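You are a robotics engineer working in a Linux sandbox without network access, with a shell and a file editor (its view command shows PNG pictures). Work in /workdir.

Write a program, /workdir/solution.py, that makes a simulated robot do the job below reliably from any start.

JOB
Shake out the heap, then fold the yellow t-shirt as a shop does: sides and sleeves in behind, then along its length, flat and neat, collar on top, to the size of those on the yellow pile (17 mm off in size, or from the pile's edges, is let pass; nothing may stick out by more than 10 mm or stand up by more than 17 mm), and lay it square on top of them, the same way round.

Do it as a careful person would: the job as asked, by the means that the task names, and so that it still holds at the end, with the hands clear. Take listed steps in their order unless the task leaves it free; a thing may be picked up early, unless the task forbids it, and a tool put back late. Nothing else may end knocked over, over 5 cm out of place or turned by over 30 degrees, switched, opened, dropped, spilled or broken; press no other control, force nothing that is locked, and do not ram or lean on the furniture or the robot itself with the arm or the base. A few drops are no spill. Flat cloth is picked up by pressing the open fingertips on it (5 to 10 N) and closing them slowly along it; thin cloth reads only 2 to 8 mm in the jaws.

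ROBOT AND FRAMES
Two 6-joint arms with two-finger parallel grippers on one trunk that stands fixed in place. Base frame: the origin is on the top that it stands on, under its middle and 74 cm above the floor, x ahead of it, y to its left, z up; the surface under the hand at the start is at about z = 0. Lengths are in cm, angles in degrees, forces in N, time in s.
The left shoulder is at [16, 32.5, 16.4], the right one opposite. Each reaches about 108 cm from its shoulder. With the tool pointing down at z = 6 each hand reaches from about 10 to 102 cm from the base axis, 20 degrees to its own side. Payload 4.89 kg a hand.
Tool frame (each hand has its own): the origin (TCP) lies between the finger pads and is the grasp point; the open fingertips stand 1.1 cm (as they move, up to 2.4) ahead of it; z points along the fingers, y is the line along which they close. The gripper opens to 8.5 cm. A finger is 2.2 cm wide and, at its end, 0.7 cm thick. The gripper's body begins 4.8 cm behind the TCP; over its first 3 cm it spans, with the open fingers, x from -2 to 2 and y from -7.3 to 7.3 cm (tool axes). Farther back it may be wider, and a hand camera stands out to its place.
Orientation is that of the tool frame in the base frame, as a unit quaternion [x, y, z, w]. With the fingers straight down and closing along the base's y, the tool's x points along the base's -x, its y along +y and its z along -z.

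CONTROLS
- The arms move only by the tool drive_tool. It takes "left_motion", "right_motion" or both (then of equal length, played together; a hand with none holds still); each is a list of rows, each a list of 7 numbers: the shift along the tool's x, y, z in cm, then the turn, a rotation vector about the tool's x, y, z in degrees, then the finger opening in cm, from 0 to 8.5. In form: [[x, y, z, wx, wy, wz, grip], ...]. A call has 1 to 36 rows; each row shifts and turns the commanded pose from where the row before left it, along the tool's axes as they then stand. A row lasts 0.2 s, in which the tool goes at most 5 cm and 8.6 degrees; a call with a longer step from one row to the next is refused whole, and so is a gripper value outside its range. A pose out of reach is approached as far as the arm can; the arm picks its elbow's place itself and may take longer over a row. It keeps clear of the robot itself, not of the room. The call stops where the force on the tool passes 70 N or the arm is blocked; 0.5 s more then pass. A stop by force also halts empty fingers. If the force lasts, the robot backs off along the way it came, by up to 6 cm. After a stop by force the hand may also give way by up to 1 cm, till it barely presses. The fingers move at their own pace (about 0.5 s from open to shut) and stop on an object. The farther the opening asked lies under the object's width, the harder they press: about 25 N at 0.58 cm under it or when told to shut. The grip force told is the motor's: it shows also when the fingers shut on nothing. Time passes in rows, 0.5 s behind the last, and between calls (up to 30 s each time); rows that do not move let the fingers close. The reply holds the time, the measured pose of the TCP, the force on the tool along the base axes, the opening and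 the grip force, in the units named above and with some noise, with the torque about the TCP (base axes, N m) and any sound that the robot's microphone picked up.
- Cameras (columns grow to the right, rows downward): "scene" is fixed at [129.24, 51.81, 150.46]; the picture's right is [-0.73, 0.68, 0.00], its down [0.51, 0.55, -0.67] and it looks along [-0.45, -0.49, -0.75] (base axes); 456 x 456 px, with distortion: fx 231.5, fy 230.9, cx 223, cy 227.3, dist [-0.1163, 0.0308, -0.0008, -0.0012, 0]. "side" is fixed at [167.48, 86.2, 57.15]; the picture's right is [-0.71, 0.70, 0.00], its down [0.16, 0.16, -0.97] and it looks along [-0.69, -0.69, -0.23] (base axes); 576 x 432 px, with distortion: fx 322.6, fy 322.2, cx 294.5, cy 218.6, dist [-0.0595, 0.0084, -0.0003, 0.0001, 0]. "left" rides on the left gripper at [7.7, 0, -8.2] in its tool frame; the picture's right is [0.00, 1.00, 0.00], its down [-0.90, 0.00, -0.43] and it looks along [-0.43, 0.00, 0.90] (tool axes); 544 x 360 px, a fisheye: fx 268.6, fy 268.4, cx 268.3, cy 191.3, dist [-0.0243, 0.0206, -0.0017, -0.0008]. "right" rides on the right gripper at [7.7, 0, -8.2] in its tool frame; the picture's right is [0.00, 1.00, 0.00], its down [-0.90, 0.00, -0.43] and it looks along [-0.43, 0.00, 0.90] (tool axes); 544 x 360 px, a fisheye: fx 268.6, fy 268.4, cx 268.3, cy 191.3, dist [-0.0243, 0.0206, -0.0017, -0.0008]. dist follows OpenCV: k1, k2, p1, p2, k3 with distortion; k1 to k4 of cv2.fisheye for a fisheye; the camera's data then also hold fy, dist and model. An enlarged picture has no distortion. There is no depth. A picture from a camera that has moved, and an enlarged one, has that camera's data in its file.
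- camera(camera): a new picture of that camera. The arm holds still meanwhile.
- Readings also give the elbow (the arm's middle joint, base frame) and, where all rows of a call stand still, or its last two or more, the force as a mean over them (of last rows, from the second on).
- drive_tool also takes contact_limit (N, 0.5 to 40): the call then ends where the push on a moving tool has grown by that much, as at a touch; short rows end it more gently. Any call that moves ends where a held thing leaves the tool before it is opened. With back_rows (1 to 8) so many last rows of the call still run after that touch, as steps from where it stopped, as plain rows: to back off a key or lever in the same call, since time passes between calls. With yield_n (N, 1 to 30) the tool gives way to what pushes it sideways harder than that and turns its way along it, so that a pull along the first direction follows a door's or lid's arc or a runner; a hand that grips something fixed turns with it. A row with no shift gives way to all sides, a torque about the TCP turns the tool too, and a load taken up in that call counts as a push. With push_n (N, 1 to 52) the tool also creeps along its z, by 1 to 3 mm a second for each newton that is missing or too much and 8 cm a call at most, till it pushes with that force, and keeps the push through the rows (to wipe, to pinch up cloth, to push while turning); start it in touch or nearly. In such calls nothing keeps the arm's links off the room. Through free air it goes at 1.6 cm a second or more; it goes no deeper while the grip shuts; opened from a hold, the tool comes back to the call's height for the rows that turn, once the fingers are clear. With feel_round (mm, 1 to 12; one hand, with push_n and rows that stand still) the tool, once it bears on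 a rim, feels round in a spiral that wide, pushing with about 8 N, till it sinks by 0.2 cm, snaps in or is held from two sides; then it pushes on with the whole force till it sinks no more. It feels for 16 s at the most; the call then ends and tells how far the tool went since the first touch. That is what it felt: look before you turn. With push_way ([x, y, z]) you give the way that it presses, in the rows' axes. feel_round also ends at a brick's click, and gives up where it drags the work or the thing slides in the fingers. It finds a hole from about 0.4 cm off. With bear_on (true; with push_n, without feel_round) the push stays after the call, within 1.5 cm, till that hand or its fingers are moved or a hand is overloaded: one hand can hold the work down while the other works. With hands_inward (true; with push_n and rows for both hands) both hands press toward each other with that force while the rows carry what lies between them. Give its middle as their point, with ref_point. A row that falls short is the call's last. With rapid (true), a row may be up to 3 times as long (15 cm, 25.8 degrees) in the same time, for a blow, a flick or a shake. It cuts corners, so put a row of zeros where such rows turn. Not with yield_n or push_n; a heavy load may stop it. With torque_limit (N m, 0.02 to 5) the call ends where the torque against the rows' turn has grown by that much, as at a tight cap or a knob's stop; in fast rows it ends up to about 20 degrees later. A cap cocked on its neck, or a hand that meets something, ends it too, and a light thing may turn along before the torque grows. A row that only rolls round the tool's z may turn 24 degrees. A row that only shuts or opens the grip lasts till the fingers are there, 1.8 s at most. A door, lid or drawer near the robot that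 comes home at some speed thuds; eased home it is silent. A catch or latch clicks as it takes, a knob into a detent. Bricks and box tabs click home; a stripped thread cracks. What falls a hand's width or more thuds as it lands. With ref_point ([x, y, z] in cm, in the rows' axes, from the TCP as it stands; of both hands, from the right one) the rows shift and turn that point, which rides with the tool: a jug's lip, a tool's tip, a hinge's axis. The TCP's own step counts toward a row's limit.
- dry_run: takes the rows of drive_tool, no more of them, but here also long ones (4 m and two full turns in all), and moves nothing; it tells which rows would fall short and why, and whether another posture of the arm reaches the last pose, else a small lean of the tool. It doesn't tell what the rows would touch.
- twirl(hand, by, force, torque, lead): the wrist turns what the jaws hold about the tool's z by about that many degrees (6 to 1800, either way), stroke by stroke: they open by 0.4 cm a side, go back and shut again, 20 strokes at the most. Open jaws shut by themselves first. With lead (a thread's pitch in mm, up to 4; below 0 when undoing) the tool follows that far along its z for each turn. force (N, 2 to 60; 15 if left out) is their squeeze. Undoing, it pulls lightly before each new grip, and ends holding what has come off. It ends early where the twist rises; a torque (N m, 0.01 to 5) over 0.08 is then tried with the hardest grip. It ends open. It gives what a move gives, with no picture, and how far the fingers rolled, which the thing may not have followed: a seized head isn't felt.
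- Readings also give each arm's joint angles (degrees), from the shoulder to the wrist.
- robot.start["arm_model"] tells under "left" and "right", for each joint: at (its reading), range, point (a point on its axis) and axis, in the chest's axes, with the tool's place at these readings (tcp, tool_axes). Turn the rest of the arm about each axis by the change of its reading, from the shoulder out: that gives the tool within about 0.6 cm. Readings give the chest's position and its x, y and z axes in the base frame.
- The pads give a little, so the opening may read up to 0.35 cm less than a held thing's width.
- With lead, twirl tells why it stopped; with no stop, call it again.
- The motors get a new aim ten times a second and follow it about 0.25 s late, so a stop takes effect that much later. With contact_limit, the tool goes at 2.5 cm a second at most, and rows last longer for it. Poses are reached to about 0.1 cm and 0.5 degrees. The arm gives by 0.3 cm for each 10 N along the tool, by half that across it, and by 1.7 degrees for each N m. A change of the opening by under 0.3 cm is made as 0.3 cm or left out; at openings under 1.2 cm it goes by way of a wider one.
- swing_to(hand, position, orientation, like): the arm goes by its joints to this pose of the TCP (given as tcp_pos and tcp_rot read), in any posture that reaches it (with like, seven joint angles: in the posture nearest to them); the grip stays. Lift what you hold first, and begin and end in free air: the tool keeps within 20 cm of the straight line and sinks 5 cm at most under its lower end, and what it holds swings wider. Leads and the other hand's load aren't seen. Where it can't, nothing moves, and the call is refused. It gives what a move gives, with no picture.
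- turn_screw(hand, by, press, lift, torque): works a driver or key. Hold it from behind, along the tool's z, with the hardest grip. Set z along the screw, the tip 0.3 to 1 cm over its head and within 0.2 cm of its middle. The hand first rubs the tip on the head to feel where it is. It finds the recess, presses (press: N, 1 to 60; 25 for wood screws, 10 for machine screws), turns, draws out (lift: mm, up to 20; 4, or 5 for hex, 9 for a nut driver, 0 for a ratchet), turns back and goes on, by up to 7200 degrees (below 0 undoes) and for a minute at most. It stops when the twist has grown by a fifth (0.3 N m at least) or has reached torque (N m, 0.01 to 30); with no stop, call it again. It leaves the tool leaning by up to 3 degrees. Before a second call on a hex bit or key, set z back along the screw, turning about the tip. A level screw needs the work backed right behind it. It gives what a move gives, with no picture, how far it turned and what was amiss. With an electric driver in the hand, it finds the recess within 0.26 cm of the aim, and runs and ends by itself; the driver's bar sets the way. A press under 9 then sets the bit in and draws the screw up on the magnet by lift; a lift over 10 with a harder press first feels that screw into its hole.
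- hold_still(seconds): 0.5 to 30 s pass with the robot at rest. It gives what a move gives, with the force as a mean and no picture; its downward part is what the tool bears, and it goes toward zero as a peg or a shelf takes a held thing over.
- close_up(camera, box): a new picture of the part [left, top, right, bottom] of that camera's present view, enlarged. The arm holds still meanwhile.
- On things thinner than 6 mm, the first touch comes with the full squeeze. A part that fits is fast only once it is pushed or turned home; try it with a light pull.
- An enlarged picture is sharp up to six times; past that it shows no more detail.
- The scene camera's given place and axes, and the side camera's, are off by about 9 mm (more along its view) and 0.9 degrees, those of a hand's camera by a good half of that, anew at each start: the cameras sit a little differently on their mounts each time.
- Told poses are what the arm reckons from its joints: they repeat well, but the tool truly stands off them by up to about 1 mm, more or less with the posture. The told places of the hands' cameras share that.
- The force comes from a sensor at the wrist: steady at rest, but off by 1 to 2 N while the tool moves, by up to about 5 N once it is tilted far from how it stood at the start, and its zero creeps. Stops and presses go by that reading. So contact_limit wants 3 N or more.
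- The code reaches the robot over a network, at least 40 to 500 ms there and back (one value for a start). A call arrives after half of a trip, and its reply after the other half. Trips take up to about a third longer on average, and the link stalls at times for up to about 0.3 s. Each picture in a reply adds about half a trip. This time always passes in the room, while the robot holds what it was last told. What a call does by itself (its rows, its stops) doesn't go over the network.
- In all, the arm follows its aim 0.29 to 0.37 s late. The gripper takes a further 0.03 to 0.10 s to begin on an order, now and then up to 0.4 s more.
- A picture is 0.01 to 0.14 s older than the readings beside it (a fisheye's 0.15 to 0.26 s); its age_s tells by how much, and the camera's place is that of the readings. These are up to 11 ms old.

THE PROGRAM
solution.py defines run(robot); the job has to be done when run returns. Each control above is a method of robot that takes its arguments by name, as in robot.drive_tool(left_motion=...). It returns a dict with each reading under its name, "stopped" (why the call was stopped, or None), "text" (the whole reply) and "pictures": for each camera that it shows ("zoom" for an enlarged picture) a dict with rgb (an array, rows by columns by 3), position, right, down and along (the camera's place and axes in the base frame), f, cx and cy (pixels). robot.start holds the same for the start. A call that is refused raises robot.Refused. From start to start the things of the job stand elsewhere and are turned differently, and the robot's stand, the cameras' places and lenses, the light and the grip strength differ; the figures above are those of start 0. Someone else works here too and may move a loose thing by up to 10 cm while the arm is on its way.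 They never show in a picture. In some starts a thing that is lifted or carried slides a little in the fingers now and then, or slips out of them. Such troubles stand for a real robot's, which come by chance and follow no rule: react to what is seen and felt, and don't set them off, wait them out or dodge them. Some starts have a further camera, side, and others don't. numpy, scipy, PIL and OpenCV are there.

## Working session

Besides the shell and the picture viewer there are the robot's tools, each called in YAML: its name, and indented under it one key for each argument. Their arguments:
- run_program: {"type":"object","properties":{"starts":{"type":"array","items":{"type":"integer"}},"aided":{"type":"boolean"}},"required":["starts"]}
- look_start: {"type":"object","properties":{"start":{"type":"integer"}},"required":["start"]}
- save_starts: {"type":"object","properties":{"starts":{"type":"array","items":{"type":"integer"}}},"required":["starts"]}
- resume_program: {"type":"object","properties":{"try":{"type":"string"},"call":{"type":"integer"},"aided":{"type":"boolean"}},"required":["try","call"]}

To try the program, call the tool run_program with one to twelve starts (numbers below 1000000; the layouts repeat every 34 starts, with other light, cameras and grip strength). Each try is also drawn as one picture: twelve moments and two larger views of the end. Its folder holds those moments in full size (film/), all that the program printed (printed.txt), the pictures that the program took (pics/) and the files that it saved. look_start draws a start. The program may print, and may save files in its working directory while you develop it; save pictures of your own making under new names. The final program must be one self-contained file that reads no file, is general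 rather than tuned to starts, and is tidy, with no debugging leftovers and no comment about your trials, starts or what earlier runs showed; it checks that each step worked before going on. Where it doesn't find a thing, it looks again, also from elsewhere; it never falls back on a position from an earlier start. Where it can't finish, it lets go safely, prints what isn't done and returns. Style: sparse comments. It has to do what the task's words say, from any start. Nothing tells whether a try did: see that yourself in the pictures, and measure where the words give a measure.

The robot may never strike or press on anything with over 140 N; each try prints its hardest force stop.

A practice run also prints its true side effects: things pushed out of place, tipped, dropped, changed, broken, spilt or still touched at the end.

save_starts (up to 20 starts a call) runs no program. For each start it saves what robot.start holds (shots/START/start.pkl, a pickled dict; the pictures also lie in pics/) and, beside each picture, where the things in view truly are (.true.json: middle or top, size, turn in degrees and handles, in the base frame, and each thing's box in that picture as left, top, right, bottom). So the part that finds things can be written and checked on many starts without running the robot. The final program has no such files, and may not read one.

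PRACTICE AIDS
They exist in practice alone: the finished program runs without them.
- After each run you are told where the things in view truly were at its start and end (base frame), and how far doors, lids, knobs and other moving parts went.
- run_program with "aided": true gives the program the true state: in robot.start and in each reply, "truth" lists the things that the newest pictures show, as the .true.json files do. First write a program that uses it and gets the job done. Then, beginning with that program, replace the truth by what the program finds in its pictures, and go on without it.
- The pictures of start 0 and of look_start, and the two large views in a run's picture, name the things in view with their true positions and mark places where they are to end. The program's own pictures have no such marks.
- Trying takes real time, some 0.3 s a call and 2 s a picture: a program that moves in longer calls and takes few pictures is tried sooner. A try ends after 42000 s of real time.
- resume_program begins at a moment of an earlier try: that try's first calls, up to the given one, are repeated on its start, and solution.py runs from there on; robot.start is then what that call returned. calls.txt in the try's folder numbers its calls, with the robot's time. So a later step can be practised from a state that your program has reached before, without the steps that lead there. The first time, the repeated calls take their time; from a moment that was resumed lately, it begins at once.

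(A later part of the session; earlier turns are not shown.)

```bash
cd /workdir; cat src/k_job.py
```

```text
# ---------------------------------------------------------------- the job

STEPS = ["finding the shirt and the pile", "shaking the shirt out", "folding it", "laying it neatly on the pile"]
PATIENCE = 1600  # seconds after which nothing is begun anew
EDGE_LOSS = 0.5  # an outline comes out this much smaller than the cloth


class Job:
    def __init__(self, robot):
        self.rig = Rig(robot)
        self.eyes, self.hands = Eyes(self.rig), Hands(self.rig)
        self.done, self.layout = 0, None

    def has_time(self, needed=0):
        return self.rig.reply["clock"] + needed < PATIENCE

    def find(self):
        """Surveys the table, and tells the pile from the heap."""
        for rise in (0, 5, -4):
            TAG[0] = "survey"  # dev
            try:
                views = self.eyes.survey(rise)
                table = MAP.fill(find_table(views))
                self.eyes.table = MAP.depth(table)
                yellow, others = find_things(views, table)
                yellow.sort(key=lambda mask: -mask.sum())
                centres = [MAP.points()[mask][:, :2].mean(0) for mask in yellow]
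                log("yellow", [(c.round(1).tolist(), m.sum() / 4) for c, m in zip(centres, yellow)], "others", [(MAP.points()[m][:, :2].mean(0).round().tolist(), m.sum() / 4) for m in others])  # dev
                for k, centre in enumerate(centres if len(centres) > 1 else []):
                    pile = as_pile(self.look_at_pile(centre, 5.0), centre, self.eyes.table)
                    if pile:
                        self.scene = Scene(self.rig, table, others, pile)
                        self.place, self.radius = centres[k == 0], 22.0
                        return
            except Trouble as trouble:
                print("Looking again:", trouble)
        raise Trouble("the heap and the yellow pile were not both found")

    def look_at_pile(self, centre, z):
        TAG[0] = "pile" if z == 5 else "final"  # dev
        return self.eyes.look(centre, z, 19.0, 38.0, 28.0)

    def follow_pile(self, shunned=False):
        """Measures the pile anew, which may have been moved."""
        old = self.scene.pile
        centre = old.centre
        for _ in range(3):
            views = self.look_at_pile(centre, 5.0)
            pile = as_pile(views, centre, self.eyes.table, shunned)
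            if pile and abs(wrap(pile.angle - old.angle)) < 60 and max(abs(pile.length - old.length), abs(pile.width - old.width)) < 1.2:
                self.scene.set_pile(pile)
                if dist(pile.centre, old.centre) > 2:
                    self.layout = Layout(self.layout.planner)
                return
            centre = pile_shape(views, centre, old.top - 1.4, self.eyes.table, shunned).centre
        if dist(centre, old.centre) > 1.5:
            raise Trouble("the pile is no longer as it was")

    def see_shirt(self):
        """The shirt's outline, looked for farther around where it isn't wholly in view."""
        TAG[0] = "shirt"  # dev
        pile, shape = self.scene.pile, None
        for wider in (0, 8, 20):
            radius = self.radius + wider
            views = self.eyes.look(self.place, 0.5, radius, min(60.0, 15 + 1.25 * radius), enlarged=wider < 20)
            for view in views:
                view.cover(np.array([at(corner, z) for corner in pile.corners(1.2) for z in (0.0, pile.top)]))
            try:
                shape = Shape(views, self.place, 0.5, self.eyes.table, np.any([~self.scene.table, *self.scene.others], axis=0))
            except Trouble:
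                continue
            self.place = shape.centre
            log("shape", shape.centre.round(1), "area", round(shape.area), "cut", round(shape.cut, 3), "red", shape.reds)  # dev
            if shape.cut < 0.02 or wider:
                return shape
        if shape is None:
            raise Trouble("the shirt is not to be seen")
        return shape

    def expect(self, lay, behind):
        self.place, self.radius = lay.end - behind * lay.way, 31.0

    def spread(self):
        """Hangs the shirt by its tips, then by its hem, till it lies flat and face down; gives its outline and frame."""
        shunned, hem_lays, smooth = [], 0, False
        while self.has_time():
            budget()  # dev
            shape, plan, ready = self.see_shirt(), NO_PLAN, False
            frame, miss = shape.hem(reach=10)
            log("hem", frame.origin.round(1), round(frame.angle, 1), "miss", round(miss, 2), "red side", shape.red_side(frame))  # dev
            if miss < 0.85:
                frame = shape.hem(reach=20, angles=[frame.angle])[0] if miss < 0.6 else frame
                face = -1 if shape.red_side(frame) * self.scene.pile.red_side > 0 else 1
                ready = miss < 0.6 and shape.lies_flat(frame) and self.layout.folding_cost(frame, 400) < 400
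                if not (ready and smooth) and hem_lays < shape.hem_lays_worth(frame):
                    plan = self.by_the_hem(shape, frame, face)
            by_hem = plan is not NO_PLAN
            if ready and not by_hem:
                return shape, frame
            if not by_hem:
                plan = self.by_the_tips(shape, shunned)
            hem_lays, smooth, by_tips = hem_lays + 1 if by_hem else 0, False, plan.used.all() and not by_hem
            log("plan", "hem" if by_hem else "tips" if by_tips else "line", round(plan.cost, 1), plan.twists, "lay", plan.outcome.end.round(), round(bearing(plan.outcome.way)), plan.outcome.side, "pinch", plan["pinch"].round(1).tolist())  # dev
            if self.hands.pinch(plan):
                self.expect(plan.outcome, 13 if by_tips else 20)
                plan.outcome.cost += 2 if by_hem else 8  # a lay that is needed again is then made elsewhere
                self.hands.lay_out(plan, by_hem)
                smooth, self.layout.missed = by_hem and face > 0, []
                shunned = fingertips(plan["lay"][-1])[:, :2] if by_tips else []
            else:
                self.layout.missed.append(fingertips(plan["pinch"][0])[:, :2])
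                shunned = self.layout.missed[-1] if by_tips and not len(shunned) else []
        raise Trouble("the shirt does not come to lie flat")

    def by_the_hem(self, shape, frame, face):
        corners = [shape.hem_corner(frame, side, HALF_WIDTH - 1.5, 1.1) for side in (1, -1)]
        return self.layout.spreading([(corners[::side], self.layout.folding[side * face]) for side in (1, -1)], 2.7, HEM_SPAN, FLIPS)

    def by_the_tips(self, shape, shunned):
        """Plans to hang the shirt by two tips that lie far apart and are not the shunned pair, or else by one tip."""
        def merit(pair):
            tips = np.array([tip for tip, _ in pair])
            aside = np.abs((tips - shunned[0]) @ perp(unit(shunned[1] - shunned[0]))).max() if len(shunned) else 0.0
            return dist(*tips) + 4 * (pair[0][1] + pair[1][1]) + 0.6 * aside

        corners = shape.corners()
        for (a, _), (b, _) in sorted(itertools.combinations(corners, 2), key=merit, reverse=True)[:12]:
            if not all(any(dist(tip, spot) < 6 for spot in shunned) for tip in (a, b)):
                tips = [shape.inside(tip, 1.3) for tip in (a, b)]
                plan = self.layout.spreading([(tips[::order], self.layout.opening) for order in (1, -1)], 3.0, SLEEVE_SPAN, TWISTS)
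                if plan is not NO_PLAN:
                    return plan
        return self.layout.trailing([shape.inside(tip, 1.3) for tip, _ in corners], 0.0)

    def draw_sleeves_out(self, shape, frame):
        """Draws the shirt to one side and back: the sleeve that trails unrolls its cuff."""
        home, across, middle, miss = frame, self.layout.tug_reach(frame), np.array([LENGTH / 2, 0]), 0.0
        tugs = [(np.sign(across), across), (-np.sign(across), 0)] if across else []
        log("sleeves", [round(shape.sleeve_area(frame, side)) for side in (1, -1)])  # dev
        for _ in range(4):
            if not tugs:
                break
            side, goal = tugs[0]
            along, aside = [-0.8, goal] - 0.85 * (home.uv(frame.xy(middle)) - middle)
            shift = np.clip([along, side * aside], [-2, 3], [1, 8]) * [1, side]
            plan = self.layout.tug(frame, shape.side_grips(frame, side), shift)
            if plan is NO_PLAN:
                break
            log("tug", shift.round(1), round(plan.cost, 1))  # dev
            if self.hands.pinch(plan):
                self.hands.move(plan["drag"], step=2.5)
                self.hands.release(plan)
                frame, tugs = Frame(frame.xy(shift + [0, side]), frame.angle), tugs[1:]
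            self.place, self.radius = frame.xy(middle), 29.0
            shape = self.see_shirt()
            fitted, miss = shape.hem(reach=20, angles=[frame.angle])
            log("sleeves", [round(shape.sleeve_area(fitted, side)) for side in (1, -1)], fitted.origin.round(1), round(fitted.angle, 1), round(miss, 2), "expected", frame.origin.round(1), "off", (home.uv(fitted.xy(middle)) - middle).round(1))  # dev
            frame = fitted if miss < 0.7 else frame
        if miss >= 0.7:
            raise Trouble("the shirt no longer lies flat")
        return shape, frame

    def fold_sides(self, shape, frame):
        """Folds one side in, then the other; gives the strip's rectangle."""
        width, halves = self.scene.pile.width, [HALF_WIDTH, HALF_WIDTH]
        half = crease_at(LENGTH - 6, width)
        for k, side in enumerate((1, -1)):
            for attempt in range(4):
                u, v = frame.uv(shape.rim).T
                out = side * v - crease_at(u, width)
                needed = [out[u < 22].max(initial=0) > 2.2, out[u > 30].max(initial=0) > 2.2]
                log("side", side, "frame", frame.origin.round(1), round(frame.angle, 1), "edge", shape.edge(frame, side, 2, 40)[::2].round(1), needed)  # dev
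                if not any(needed):
                    break
                if attempt == 3:
                    raise Trouble("a side of the shirt stays out")
                self.place, self.radius = frame.xy((LENGTH / 2, 0)), 28.0
                self.fold_side(shape, frame, side, 1.5 + 0.6 * k, needed)
                shape = self.see_shirt()
                fits = [shape.hem([*halves[:k], reach, *halves[k + 1:]], angles=[frame.angle]) for reach in (half, HALF_WIDTH)]
                frame, miss = min(fits, key=lambda fit: fit[1])
                log("refit", [round(fit[1], 2) for fit in fits])  # dev
                if miss > 1.0:
                    raise Trouble("the shirt has lost its shape")
            halves[k] = half
            frame = shape.squared(frame, [1, -1][:k + 1], width)
        strip = shape.box(frame.angle)
        log("strip", strip.origin.round(1), np.round([strip.angle, strip.length, strip.width, shape.jut(strip)], 1), (shape.edge(frame, 1, 4, 42) + shape.edge(frame, -1, 4, 42))[::2].round(1))  # dev
        if abs(strip.width + EDGE_LOSS - 2 * crease_at(LENGTH / 2, width)) > 1.4 or abs(strip.length - LENGTH) > 3:
            raise Trouble("the sides are not folded to size")
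        return strip

    def fold_side(self, shape, frame, side, level, needed):
        """Folds in the sleeve, the hem's corner or both, as needed; a hand that isn't needed goes along higher up."""
        grips = np.where(np.array(needed)[:, None], shape.side_grips(frame, side), SIDE_GRIPS * [1, side])
        plan = self.layout.side_fold(frame, grips, level)
        if plan is NO_PLAN:
            raise Trouble("a side of the shirt is out of reach")
        plan.used = np.where(frame.uv(plan["pinch"][0, :, :2])[:, 0] > 25, needed[1], needed[0])
        plan.states[:, ~plan.used, 2] += 6
        log("fold", grips.round(1).tolist(), round(plan.cost, 1), plan["pinch"].round(1).tolist(), plan["fold"][-1].round(1).tolist())  # dev
        if self.hands.pinch(plan):
            self.hands.move(plan["fold"], step=3.5)
            self.hands.release(plan)

    def see_folded(self, box, leeway=7.0):
        """The folded shirt's rectangle, which keeps its direction unless it seems turned by more than the leeway."""
        self.place, self.radius = box.centre, box.length / 2 + 9
        shape = self.see_shirt()
        turned = shape.box(box.angle)
        box = turned if turned.length > 27 or abs(turned.angle - box.angle) > leeway else shape.box(box.angle, exact=True)
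        log("box", box.origin.round(1), np.round([box.angle, box.length, box.width, shape.jut(box), turned.angle], 1))  # dev
        return box

    @staticmethod
    def within_reach(plan_for, box, **options):
        """A plan for the folded shirt, with the hands farther in from its sides if need be."""
        plans = (plan_for(box.narrowed(by), **options) for by in (0.0, 1.0, -0.8, 2.5, 4.0))
        return next((plan for plan in plans if plan is not NO_PLAN), NO_PLAN)

    def fold_hem(self, box):
        """Folds the strip's hem up to its collar; gives the folded shirt's rectangle."""
        pile = self.scene.pile
        for depth in (1.1, 2.4, 1.1, 3.0):
            plan = self.within_reach(self.layout.hem_fold, box, depth=depth)
            if plan is NO_PLAN:
                raise Trouble("the hem is out of reach")
            log("hem fold", round(plan.cost, 1), plan["pinch"].round(1).tolist(), plan["fold"][-1].round(1).tolist())  # dev
            if self.hands.pinch(plan):
                self.hands.move(plan["fold"], step=4)
                self.hands.release(plan)
                box = plan.outcome
                snap(self.rig, at(box.centre, 2), 17, "hemfold")  # dev
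            box = self.see_folded(box)
            if box.length < LENGTH - 3:
                break
        if max(abs(box.length + EDGE_LOSS - pile.length), abs(box.width + EDGE_LOSS - pile.width)) > 1.5:
            raise Trouble("the shirt is not folded to size")
        return box

    def tow(self, box):
        plan = self.layout.towing(box)
        if plan is NO_PLAN:
            raise Trouble("the folded shirt is out of reach")
        log("tow", round(plan.cost, 1), plan.outcome.origin.round(1), round(plan.outcome.angle, 1), plan["pinch"].round(1).tolist(), plan["drag"][-1].round(1).tolist())  # dev
        if not self.hands.pinch(plan, -box.axes[0], 0.45):
            return self.see_folded(box)
        self.hands.move(plan["drag"], step=2.0)
        self.hands.withdraw(plan)
        return self.see_folded(plan.outcome, 0.0)

    def stack(self, box):
        """Lifts the folded shirt and lays it on the pile."""
        self.follow_pile(MAP.fill(box.corners(1.5)))
        bites = [0.15, 0.45, 0.55]
        for _ in range(6):
            plan = self.within_reach(self.layout.placing, box)
            if plan is NO_PLAN:
                box = self.tow(box)
                continue
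            log("stack", box.origin.round(1), np.round([box.angle, box.length, box.width], 1), round(plan.cost, 1), plan["pinch"].round(1).tolist(), plan["lay"][-1].round(1).tolist())  # dev
            if self.hands.pinch(plan, -box.axes[0], bites.pop() if bites else 0.15):
                return self.hands.lay_on_pile(plan, self.scene.pile.axes[0])
            box = self.see_folded(box)
        raise Trouble("the folded shirt cannot be picked up")

    def flatten(self):
        for spot in PATS:
            truth_now(self.rig, "before pat %s" % (spot,))  # dev
            plan = self.layout.patting(spot)
            log("pat", spot, plan.cost)  # dev
            if plan is not NO_PLAN:
                self.hands.pat(plan)

    def see_top(self):
        pile = self.scene.pile
        return Top(self.look_at_pile(pile.centre, pile.top + 2), pile, self.eyes.table)

    def set_down(self):
        """Lays out on the open table what hangs from a hand, and lets go."""
        hanging, plan = self.hands.holding() & (self.rig.state[:, 2] > 9), NO_PLAN
        if hanging.any() and self.layout:
            plan = self.layout.setting_down(hanging.argmax(), self.rig.state[hanging.argmax(), :2])
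        if plan is NO_PLAN:
            return self.hands.let_go()
        log("set down", hanging, self.rig.state.round(1).tolist(), plan.outcome.end.round(), round(bearing(plan.outcome.way)))  # dev
        self.expect(plan.outcome, 20)
        self.hands.approach(plan)
        self.hands.lay_down(plan)

    def clear_pile(self):
        """Takes the shirt off the pile if it lies there."""
        for _ in range(4):
            top = self.see_top()
            log("clear pile", top.covered)  # dev
            if top.covered < 0.3:
                return
            plan = self.layout.trailing(top.grips(), top.pile.top + 0.5)
            log("off the pile", round(plan.cost, 1), plan["pinch"].round(1).tolist(), plan.outcome.end.round())  # dev
            if self.hands.pinch(plan):
                self.expect(plan.outcome, 20)
                self.hands.lay_out(plan)
        raise Trouble("the shirt cannot be taken off the pile")

    def attempt(self):
        self.done = 1
        shape, frame = self.draw_sleeves_out(*self.spread())
        self.done = 2
        box = self.fold_hem(self.fold_sides(shape, frame))
        self.done = 3
        self.stack(box)
        self.flatten()
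        top = self.see_top()
        snap(self.rig, at(self.scene.pile.centre, 7), 17, "end")  # dev
        keep("pilebox", vars(self.scene.pile))  # dev
        if not top.neat():
            raise Trouble("the shirt does not lie neatly on the pile")

    def do(self):
        self.find()
        self.layout = Layout(Planner(self.rig, self.scene))
        for tried in itertools.count():
            try:
                if tried:
                    self.radius = 31.0
                    self.set_down()
                    self.clear_pile()
                return self.attempt()
            except Trouble as trouble:
                log("AGAIN", trouble)  # dev
                if tried == 7 or not self.has_time(350):
                    raise
                print("Beginning again:", trouble)


def run(robot):
    setup(robot)  # dev
    job = Job(robot)
    try:
        job.do()
    except Budget:  # dev
        log("BUDGET")  # dev
    except (Trouble, robot.Refused) as trouble:
        log("TROUBLE", trouble)  # dev
        print(f"Stopped: {trouble}. Not done: {', '.join(STEPS[job.done:])}.")
        try:
            job.set_down()
        except Trouble:
            job.hands.let_go()
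```

```bash
cd /workdir; cat src/a_head.py src/e_hands.py src/g_paths.py
```

```text
"""Shakes out a heaped t-shirt, folds it as a shop does and lays it on the pile. Lengths are in cm."""
import itertools
import math

import cv2
import numpy as np
from scipy import ndimage
from scipy.optimize import least_squares
from scipy.spatial import cKDTree
from scipy.spatial.transform import Rotation

HANDS = ("left", "right")
UP = np.array([0.0, 0.0, 1.0])


def unit(v):
    v = np.asarray(v, float)
    return v / np.maximum(np.linalg.norm(v, axis=-1, keepdims=True), 1e-9)


def dist(a, b):
    return float(np.linalg.norm(np.asarray(a, float) - b))


def heading(deg):
    return np.array([math.cos(math.radians(deg)), math.sin(math.radians(deg))])


def bearing(v):
    return math.degrees(math.atan2(v[1], v[0]))


def wrap(deg):
    return (deg + 180.0) % 360.0 - 180.0


def perp(v):
    return np.array([-v[1], v[0]])


def at(xy, z):
    return np.array([xy[0], xy[1], z], float)


def tool(yaw, lean=(0.0, 0.0)):
    """Fingers down, the camera looking along yaw; lean (degrees along x, y) tips the wrist that way."""
    upright = Rotation.from_euler("z", yaw, degrees=True).as_matrix() @ np.diag([-1.0, 1.0, -1.0])
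    return Rotation.from_rotvec([-lean[1], lean[0], 0.0], degrees=True).as_matrix() @ upright


# ---------------------------------------------------------------- planning for two hands that hold cloth

REACH = 2.4
LEANS = np.array([(a, b) for a in range(-75, 76, 15) for b in range(-75, 76, 15) if math.hypot(a, b) < 80], float)
NUDGES = np.array(list(itertools.product((-10, -5, 0, 5, 10), repeat=2)), float)
FLIPS = list(itertools.product((0, 180), repeat=2))
TWISTS = list(itertools.product(range(0, 360, 30), repeat=2))


def finger_reach(opening):
    return math.sqrt(32.66 - (opening / 2 - 0.6) ** 2) - 3.3


def fingertips(states):
    return states[..., :3] + REACH * rotations(states)[..., 2]


def touching_corner(states):
    """Where a leaning fingertip meets the table, from its middle, in the tool's axes."""
    return -0.7 * np.tanh(4 * rotations(states)[..., 2, :1]) * [1, 0, 0]


def strain(room):
    return 0.15 * np.maximum(0, 6.5 - room) ** 2 + 40 * np.maximum(0, 3.3 - room)


class Path:
    """Marks for both hands: states whose places are the fingertips' and whose leans are only wished for."""

    def __init__(self, tilt=(0.0, 0.0)):
        self.marks, self.stages, self.weights, self.tilt, self.parked = [], [], [], tilt, {}

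    def add(self, stage, tips, angle, grip=0.0, roll=(0.0, 0.0), weight=0.25):
        """The hands face each other along the angle, which points from the right one to the left."""
        splay = 12 * heading(angle)
        mark = np.array([[*tips[0], angle - 180, *(roll + splay), grip], [*tips[1], angle, *(roll - splay), grip]])
        last = self.marks[-1] if self.marks else mark
        count = math.ceil(max(np.linalg.norm(mark[:, :3] - last[:, :3], axis=1).max() / 11, 1))
        self.marks += [last + (mark - last) * (k + 1) / count for k in range(count)]
        self.stages += [stage] * count
        self.weights += [0.25] * (count - 1) + [weight]

    def hold(self, stage, centre, z, angle, gap, **options):
        reach = gap / 2 * heading(angle)
        self.add(stage, [at(centre + reach, z), at(centre - reach, z)], angle, **options)

    def carry(self, stage, centre, z, angle, gap):
        """Goes to that hold, turning the line between the hands on the way."""
        left, right = self.marks[-1][:, :3]
        begin = np.array([*(left + right) / 2, self.marks[-1][1, 3], dist(left, right)])
        change = np.array([*centre, z, angle, gap]) - begin
        count = math.ceil(max(np.linalg.norm(change[:3]) + abs(change[3]) * gap / 115, abs(change[3]) / 2, 1) / 11)
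        for share in np.arange(1, count + 1) / count:
            x, y, height, turn, apart = begin + change * [share, share, math.sqrt(share), share, share]
            self.hold(stage, np.array([x, y]), height, turn, apart)


class Plan:
    def __init__(self, cost, states=None, stages=(), twists=None):
        self.cost, self.states, self.stages, self.twists = cost, states, np.array(stages), twists
        self.used, self.outcome = np.array([True, True]), None

    def __getitem__(self, stage):
        return self.states[self.stages == stage].copy()


NO_PLAN = Plan(np.inf)


def cheapest_way(own, moves, pairs):
    """One choice a mark for each hand, at the least sum of their own, moving and shared costs."""
    if not pairs:
        return [np.array(x) for x in zip(*(cheapest_chain(own[i], moves[i]) for i in (0, 1)))]
    total, steps = own[0][0][:, None] + own[1][0] + pairs.get(0, 0), []
    for k in range(1, len(own[0])):
        first = total[:, None, :] + moves[0][k - 1][:, :, None]
        second = first.min(0)[:, :, None] + moves[1][k - 1][None]
        steps.append((first.argmin(0), second.argmin(1)))
        total = second.min(1) + own[0][k][:, None] + own[1][k] + pairs.get(k, 0)
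    chain = [np.unravel_index(total.argmin(), total.shape)]
    for first, second in steps[::-1]:
        right = second[chain[-1]]
        chain.append((first[chain[-1][0], right], right))
    return np.array([total.min()]), np.array(chain[::-1]).T


def cheapest_chain(own, moves):
    total, steps = own[0], []
    for cost, move in zip(own[1:], moves):
        steps.append((total[:, None] + move).argmin(0))
        total = (total[:, None] + move).min(0) + cost
    chain = [total.argmin()]
    for step in steps[::-1]:
        chain.append(step[chain[-1]])
    return total.min(), chain[::-1]


class Planner:
    """Leans and turns the hands along a path so that the arms keep clear of the robot and of the scene."""

    def __init__(self, rig, scene):
        self.rig, self.scene = rig, scene

    def options(self, i, path, twist, leans, caution=0.0, corner=0.0):
        """States, links, costs and costs of moving on, for leans (marks, n, 2) along and across the hand's yaw."""
        marks = np.array(path.marks)
        own = np.broadcast_to(path.parked.get(i, marks[:, i]), (len(marks), 7))
        states = np.repeat(own[:, None], leans.shape[1], axis=1)
        odd = wrap(2 * twist) / 2
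        pinching = np.isin(path.stages, ("above", "pinch"))
        lifted = np.cumsum(~pinching) / (path.stages.count("lift") + 1e-9)
        states[..., 3] += (twist - odd * np.minimum(lifted, 1))[:, None]
        yaw = np.radians(states[..., 3:4])
        states[..., 4:6] = leans * np.cos(yaw) + leans[..., ::-1] * [-1, 1] * np.sin(yaw)
        states[pinching, :, 4:6] += path.tilt
        rots = rotations(states)
        states[..., :3] -= rots @ (REACH * UP + corner)
        skimming = ~pinching & (own[:, 2] < 1.3)
        states[skimming, :, 2] += np.maximum(0, 1.3 * np.linalg.norm(rots[skimming, :, 2, :2], axis=-1) - 0.55)
        joints, links, room = self.rig.arms[i].solve(states[..., :3], rots)
        cost = strain(np.minimum(room - caution, self.scene.headroom(links) + 2.5))
        cost += np.array(path.weights)[:, None] * ((states[..., 4:6] - own[:, None, 4:6]) ** 2).sum(-1) / 900
        cost += 1e3 * (pinching[:, None] & (leans[..., 1] != 0))
        cost += (15 * (own[:, 2] < 3) * np.maximum(0, 2.5 - MAP.sample(self.scene.apart, own[:, :2])))[:, None]
        tops = np.stack([marks[:, 0, :3], marks[:, :, :3].mean(1), marks[:, 1, :3]], 1)
        curtain = segment_gaps(links[:, :, :4], np.stack([tops, tops * [1, 1, 0]], 2)[:, None]) - LINK_RADII[:4, None]
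        cost += 0.1 * np.maximum(0, 3 - curtain.min((-1, -2))) ** 2
        carried = np.isin(path.stages, ("lift", "stretch", "shake", "lay"))
        mast = (segment_gaps(marks[:, None, :, :2], MAST[:3, :, :2]) - MAST_RADII[:3]).min((-1, -2))
        cost += (carried * 3 * np.minimum(0, mast) ** 2)[:, None]
        jumps = np.linalg.norm(leans[:-1, :, None] - leans[1:, None], axis=-1)
        wrapped = np.abs(joints[:-1, :, None, 5] - joints[1:, None, :, 5]) > 180
        moves = (jumps / 40) ** 2 + 1e3 * ((jumps > 22) | wrapped)
        return states, links, cost, moves

    def together(self, sides, bound, caution=0.0):
        pairs = {}
        while True:
            costs, chain = cheapest_way([side[2] for side in sides], [side[3] for side in sides], pairs)
            if costs.sum() >= bound:
                return np.inf, chain
            links = [side[1][np.arange(len(picks)), picks] for side, picks in zip(sides, chain)]
            tight = [k for k in np.flatnonzero(arms_gap(*links) < 6) if k not in pairs]
            if not tight:
                return costs.sum(), chain
            pairs.update({k: strain(arms_gaps(sides[0][1][k], sides[1][1][k]) - caution) for k in tight})

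    def refined(self, path, twists, leans, bound):
        """The cost and the states for the best leans near these that are clear between the marks too."""
        corners = np.zeros((2, 3))
        for caution in (0.0, 0.2, 0.9):
            fine = [self.options(i, path, twists[i], leans[i][:, None] + NUDGES, caution, corners[i]) for i in (0, 1)]
            cost, chain = self.together(fine, bound, caution)
            if cost >= bound:
                break
            states = np.stack([side[0][np.arange(len(picks)), picks] for side, picks in zip(fine, chain)], 1)
            if "pinch" in path.stages:
                states[..., :3] -= np.einsum("khij,hj->khi", rotations(states), touching_corner(states[1]) - corners)
                corners = touching_corner(states[1])
            if self.rig.room(densify(states)).min() > 2.8:
                return cost, states
            leans = [leans[i] + NUDGES[chain[i]] for i in (0, 1)]
        return np.inf, None

    def plans(self, path, twists, bound):
        """Plans for these turns of the two hands about their own axes, the cheapest first."""
        coarse = np.broadcast_to(LEANS, (len(path.marks), *LEANS.shape))
        sides = [{twist: self.options(i, path, twist, coarse) for twist in {pair[i] for pair in twists}} for i in (0, 1)]
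        alone = [{twist: cheapest_chain(*side[2:])[0] for twist, side in choices.items()} for choices in sides]
        extra = {pair: sum(0.5 * abs(heading(t)[1]) + 0.3 * (abs(wrap(t)) > 90) for t in pair) for pair in twists}
        found = []
        for least, pair in sorted((alone[0][pair[0]] + alone[1][pair[1]] + extra[pair], pair) for pair in twists):
            cost, chain = self.together([sides[i][pair[i]] for i in (0, 1)], 2 * bound + 5) if least < 2 * bound else (np.inf, None)
            if cost < np.inf:
                cost, states = self.refined(path, pair, LEANS[chain], bound)
                if cost < bound:
                    found.append(Plan(cost + extra[pair], states, path.stages, pair))
                    bound = min(bound, cost + 2.0 * (len(twists) > 4))
        return sorted(found, key=lambda plan: plan.cost)

    def fit(self, path, twists=FLIPS, bound=150.0):
        return (self.plans(path, twists, bound) + [NO_PLAN])[0]

    def alone(self, path, i, step=180, bound=150.0):
        """A plan in which that hand follows the path, in any of its turns by that step, while the other one is parked."""
        path.parked = {1 - i: pose(self.rig.arms[1 - i].base[:2] + [36, 0], 28, 0, 8.5)}
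        plan = self.fit(path, [(twist, 0)[::1 - 2 * i] for twist in range(0, 360, step)], bound)
        if plan is not NO_PLAN:
            plan.used[1 - i] = False
        return plan


# ---------------------------------------------------------------- the shirt and the ways it is handled

LENGTH, HALF_WIDTH = 44.0, 15.7
HALF_OUTLINE = [(0, 5.4), (5, 14), (10, 24), (18.3, 19.8), (18, HALF_WIDTH), (LENGTH, HALF_WIDTH)]
OUTLINE = np.array(HALF_OUTLINE + [(u, -v) for u, v in HALF_OUTLINE[::-1]])
SHOULDER = np.array([(5, 14), (6.5, 16.5), (10, 17.5), (16, 17)])
SLEEVE_GRIP, HEM_GRIP = SIDE_GRIPS = np.array([(10.5, 22.5), (42.5, 14.5)])
SLEEVE_SPAN, HEM_SPAN, DRAWS = 43.0, 28.5, (0, 6, 11)
PATS = [(10.5, 4.5, 4.5), (19.0, 6.6, 3.0)]  # along the pile, across it, finger opening
LOPSIDED = 0.7  # the folded shirt hangs this much toward one side
HANG, LAY_BACK, LAY_CURVE = 45.0, 47.0, [(41, 38), (29, 28), (7, 4.5), (0, 1.0)]


def hand_line(angle):
    """The bearing from the right hand to the left, counted so that turning between two of them never crosses the arms."""
    return 90 + wrap(angle - 90)


def pinch_path(points, z, angle, opening, tilt=(0.0, 0.0)):
    path = Path(tilt)
    path.add("above", [at(point, z + 6) for point in points], angle, opening)
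    path.add("pinch", [at(point, z) for point in points], angle, weight=1.5)
    return path


def leave(path, way, opening, wipe):
    tips, angle = path.marks[-1][:, :3], path.marks[-1][1, 3]
    roll = path.marks[-1][:, 4:6].mean(0)
    path.add("open", tips + 0.1 * UP, angle, opening, roll)
    path.add("wipe", tips + wipe, angle, opening, roll)
    path.add("rise", tips + wipe + at(way, 5), angle, opening, roll)


class Lay:
    """Where hanging cloth is laid out: the hands end at `end`, going along `angle`, the left one on that side."""

    def __init__(self, end, angle, side, cost, hand=None):
        self.end, self.way, self.cost, self.hand = end, heading(angle), cost, hand
        self.side = side  # dev
        self.line = hand_line(angle + 90 * side)
        self.top = end - LAY_BACK * self.way

    def finish(self, path, gap):
        path.hold("stretch", self.top, HANG, self.line, gap)
        path.hold("shake", self.top, HANG - 10, self.line, gap)
        path.hold("shake", self.top, HANG, self.line, gap)
        for back, z in LAY_CURVE:
            path.hold("lay", self.end - back * self.way, z, self.line, gap)
        path.weights[-1] = 1.0
        leave(path, self.way, 1.4, at(3.5 * self.way, -0.2))
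        return path

    def path_from(self, points, z, opening, gap):
        line = hand_line(bearing(points[0] - points[1])) if gap else self.line
        path = pinch_path(points, z, line, opening)
        path.add("lift", [at(point, 6 + 3 * z) for point in points], line)
        path.carry("lift", self.top, HANG, self.line, np.clip(gap - 2, 0, max(dist(*points) - 2, 20)))
        return self.finish(path, gap)


def flap_path(points, feet, line, opening, level, slack, draw=0.0):
    """Takes the cloth at the points over the crease on which the feet lie, after drawing all of it that far out."""
    inward, radius = unit(feet[0] - points[0]), np.linalg.norm(feet - points, axis=1) - opening / 2
    path, feet = pinch_path(points, 0.0, line, opening), feet - draw * inward
    for share in (0.3, 1.0) if draw else ():
        path.add("fold", [at(point - share * draw * inward, 1.2) for point in points], line)
    for turn in (30, 60, 90, 120, 150, 180):
        across, up = heading(turn)
        heights = 0.5 + 0.9 * radius * up + (level - 0.5) * turn / 180
        path.add("fold", np.c_[feet - np.outer(radius * across, inward), heights], line, roll=inward * turn / 5)
    path.weights[-1] = 1.0
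    leave(path, inward, slack, at((3 * slack - 1) * inward, 0.0))
    return path


def crease_at(u, width):
    """Where a side is folded for that width; the strip narrows toward the hem, which spreads again when it hangs."""
    return width / 2 + 0.45 - 0.035 * u


def side_fold_path(frame, grips, width, level, order):
    """Takes the sleeve and the hem corner (u, v) over the crease; with order 1 the left hand has the hem."""
    grips, line = grips[::-order], hand_line(frame.angle + 90 - 90 * order)
    feet = np.c_[grips[:, 0], np.sign(grips[:, 1]) * crease_at(grips[:, 0], width)]
    return flap_path(frame.xy(grips), frame.xy(feet), line, 2.5, np.array([level, 1.5])[::-order], 1.4)


def drag_path(points, line, shift):
    """Draws the cloth along the table by these points."""
    path = pinch_path(points, 0.0, line, 2.5)
    for share, z in ((0.3, 1.5), (1.0, 1.0)):
        path.add("drag", [at(point + share * shift, z) for point in points], line)
    path.weights[-1] = 1.0
    leave(path, unit(shift), 1.4, at(3.5 * unit(shift), -0.2))
    return path


def grips_of(box, u, side):
    """Two spots across a folded shirt, the left hand's on that side, and the line between the hands."""
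    across = side * (box.width / 2 - 1.7)
    return box.xy([(u, across), (u, -across)]), hand_line(box.angle + 90 * side)


def hem_fold_path(strip, crease, side, draw, depth):
    strip = strip.narrowed(1.1)
    points, line = grips_of(strip, strip.length - depth, side)
    return flap_path(points, grips_of(strip, crease, side)[0], line, 2.8, 2.2, 1.6, draw)


def fold_pinch_path(packet, points, line):
    return pinch_path(points, 0.4, line, 5.0, 8 * packet.axes[0])


def leave_fold(path, way):
    tips, line = path.marks[-1][:, :3], path.marks[-1][1, 3]
    path.weights[-1] = 1.0
    for stage, rise in (("open", 0.9), ("rise", 6.2)):
        path.add(stage, tips + at(2.8 * way, rise), line, 6.4, 20 * way)
    return path


def pile_keys(path, pile, side, packet, run_up):
    """Draws the hanging shirt's lower end over the pile's collar end, lays it down and opens the far fingers."""
    line, gap, hang = hand_line(pile.angle - 90 * side), packet.width - 3.7, pile.length - 4.2
    end, way = (pile.length + packet.length) / 2 - 3.5, pile.axes[0]
    keys = [(-run_up, hang + 2, 0), (-run_up / 2.4, hang - 3, 0), (4.5, hang - 7, 10), (11, 7.5, 15), (end - 3, 4, 20), (end, 1.8, 20)]
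    (path.carry if path.marks else path.hold)("lift", pile.xy((-run_up, LOPSIDED)), pile.top + hang + 5, line, gap)
    for along, height, roll in keys:
        path.hold("lay", pile.xy((along, LOPSIDED * min(1, 1.1 - along / 22))), pile.top + height, line, gap, roll=roll * way)
    return leave_fold(path, way)


def place_path(packet, pile, side, run_up):
    """Lifts the folded shirt by its fold and takes it to the pile."""
    points, line = grips_of(packet, packet.length - 2.0, side)
    path, hang = fold_pinch_path(packet, points, line), pile.length - 4.0
    for along, height in ((0.06, 0.14), (0.27, 0.47), (0.46, 0.8), (0.58, 1.1), (0.6, 1.3)):
        path.hold("lift", packet.xy((packet.length - 4 - along * hang, 0)), 1 + height * hang, line, packet.width - 3.7)
    return pile_keys(path, pile, side, packet, run_up)


def pat_path(pile, side, along, across, opening):
    points = pile.xy([(along, side * across), (along, -side * across)])
    return pinch_path(points, pile.top + 0.7, hand_line(pile.angle + 90 * side), opening)


def towed(packet, far, turn):
    """Where the folded shirt trails when the middle of its fold is drawn that far, along a way turned that much."""
    angle = packet.angle + turn * (1 - math.exp(-far / 17))
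    fold = packet.xy((packet.length, 0)) + far * heading(packet.angle + turn)
    return Box(fold - packet.length / 2 * heading(angle), angle, packet.length, packet.width)


def tow_path(packet, far, turn):
    path = fold_pinch_path(packet, packet.xy([(packet.length - 2.0, 0)] * 2), packet.angle + 90)
    for share in (0.1, 0.3, 0.6, 1.0):
        box = towed(packet, share * far, turn)
        path.hold("drag", box.xy((box.length - 3.4, 0)), 1.8, box.angle + 90, 0, roll=20 * box.axes[0])
    return leave_fold(path, box.axes[0])
```

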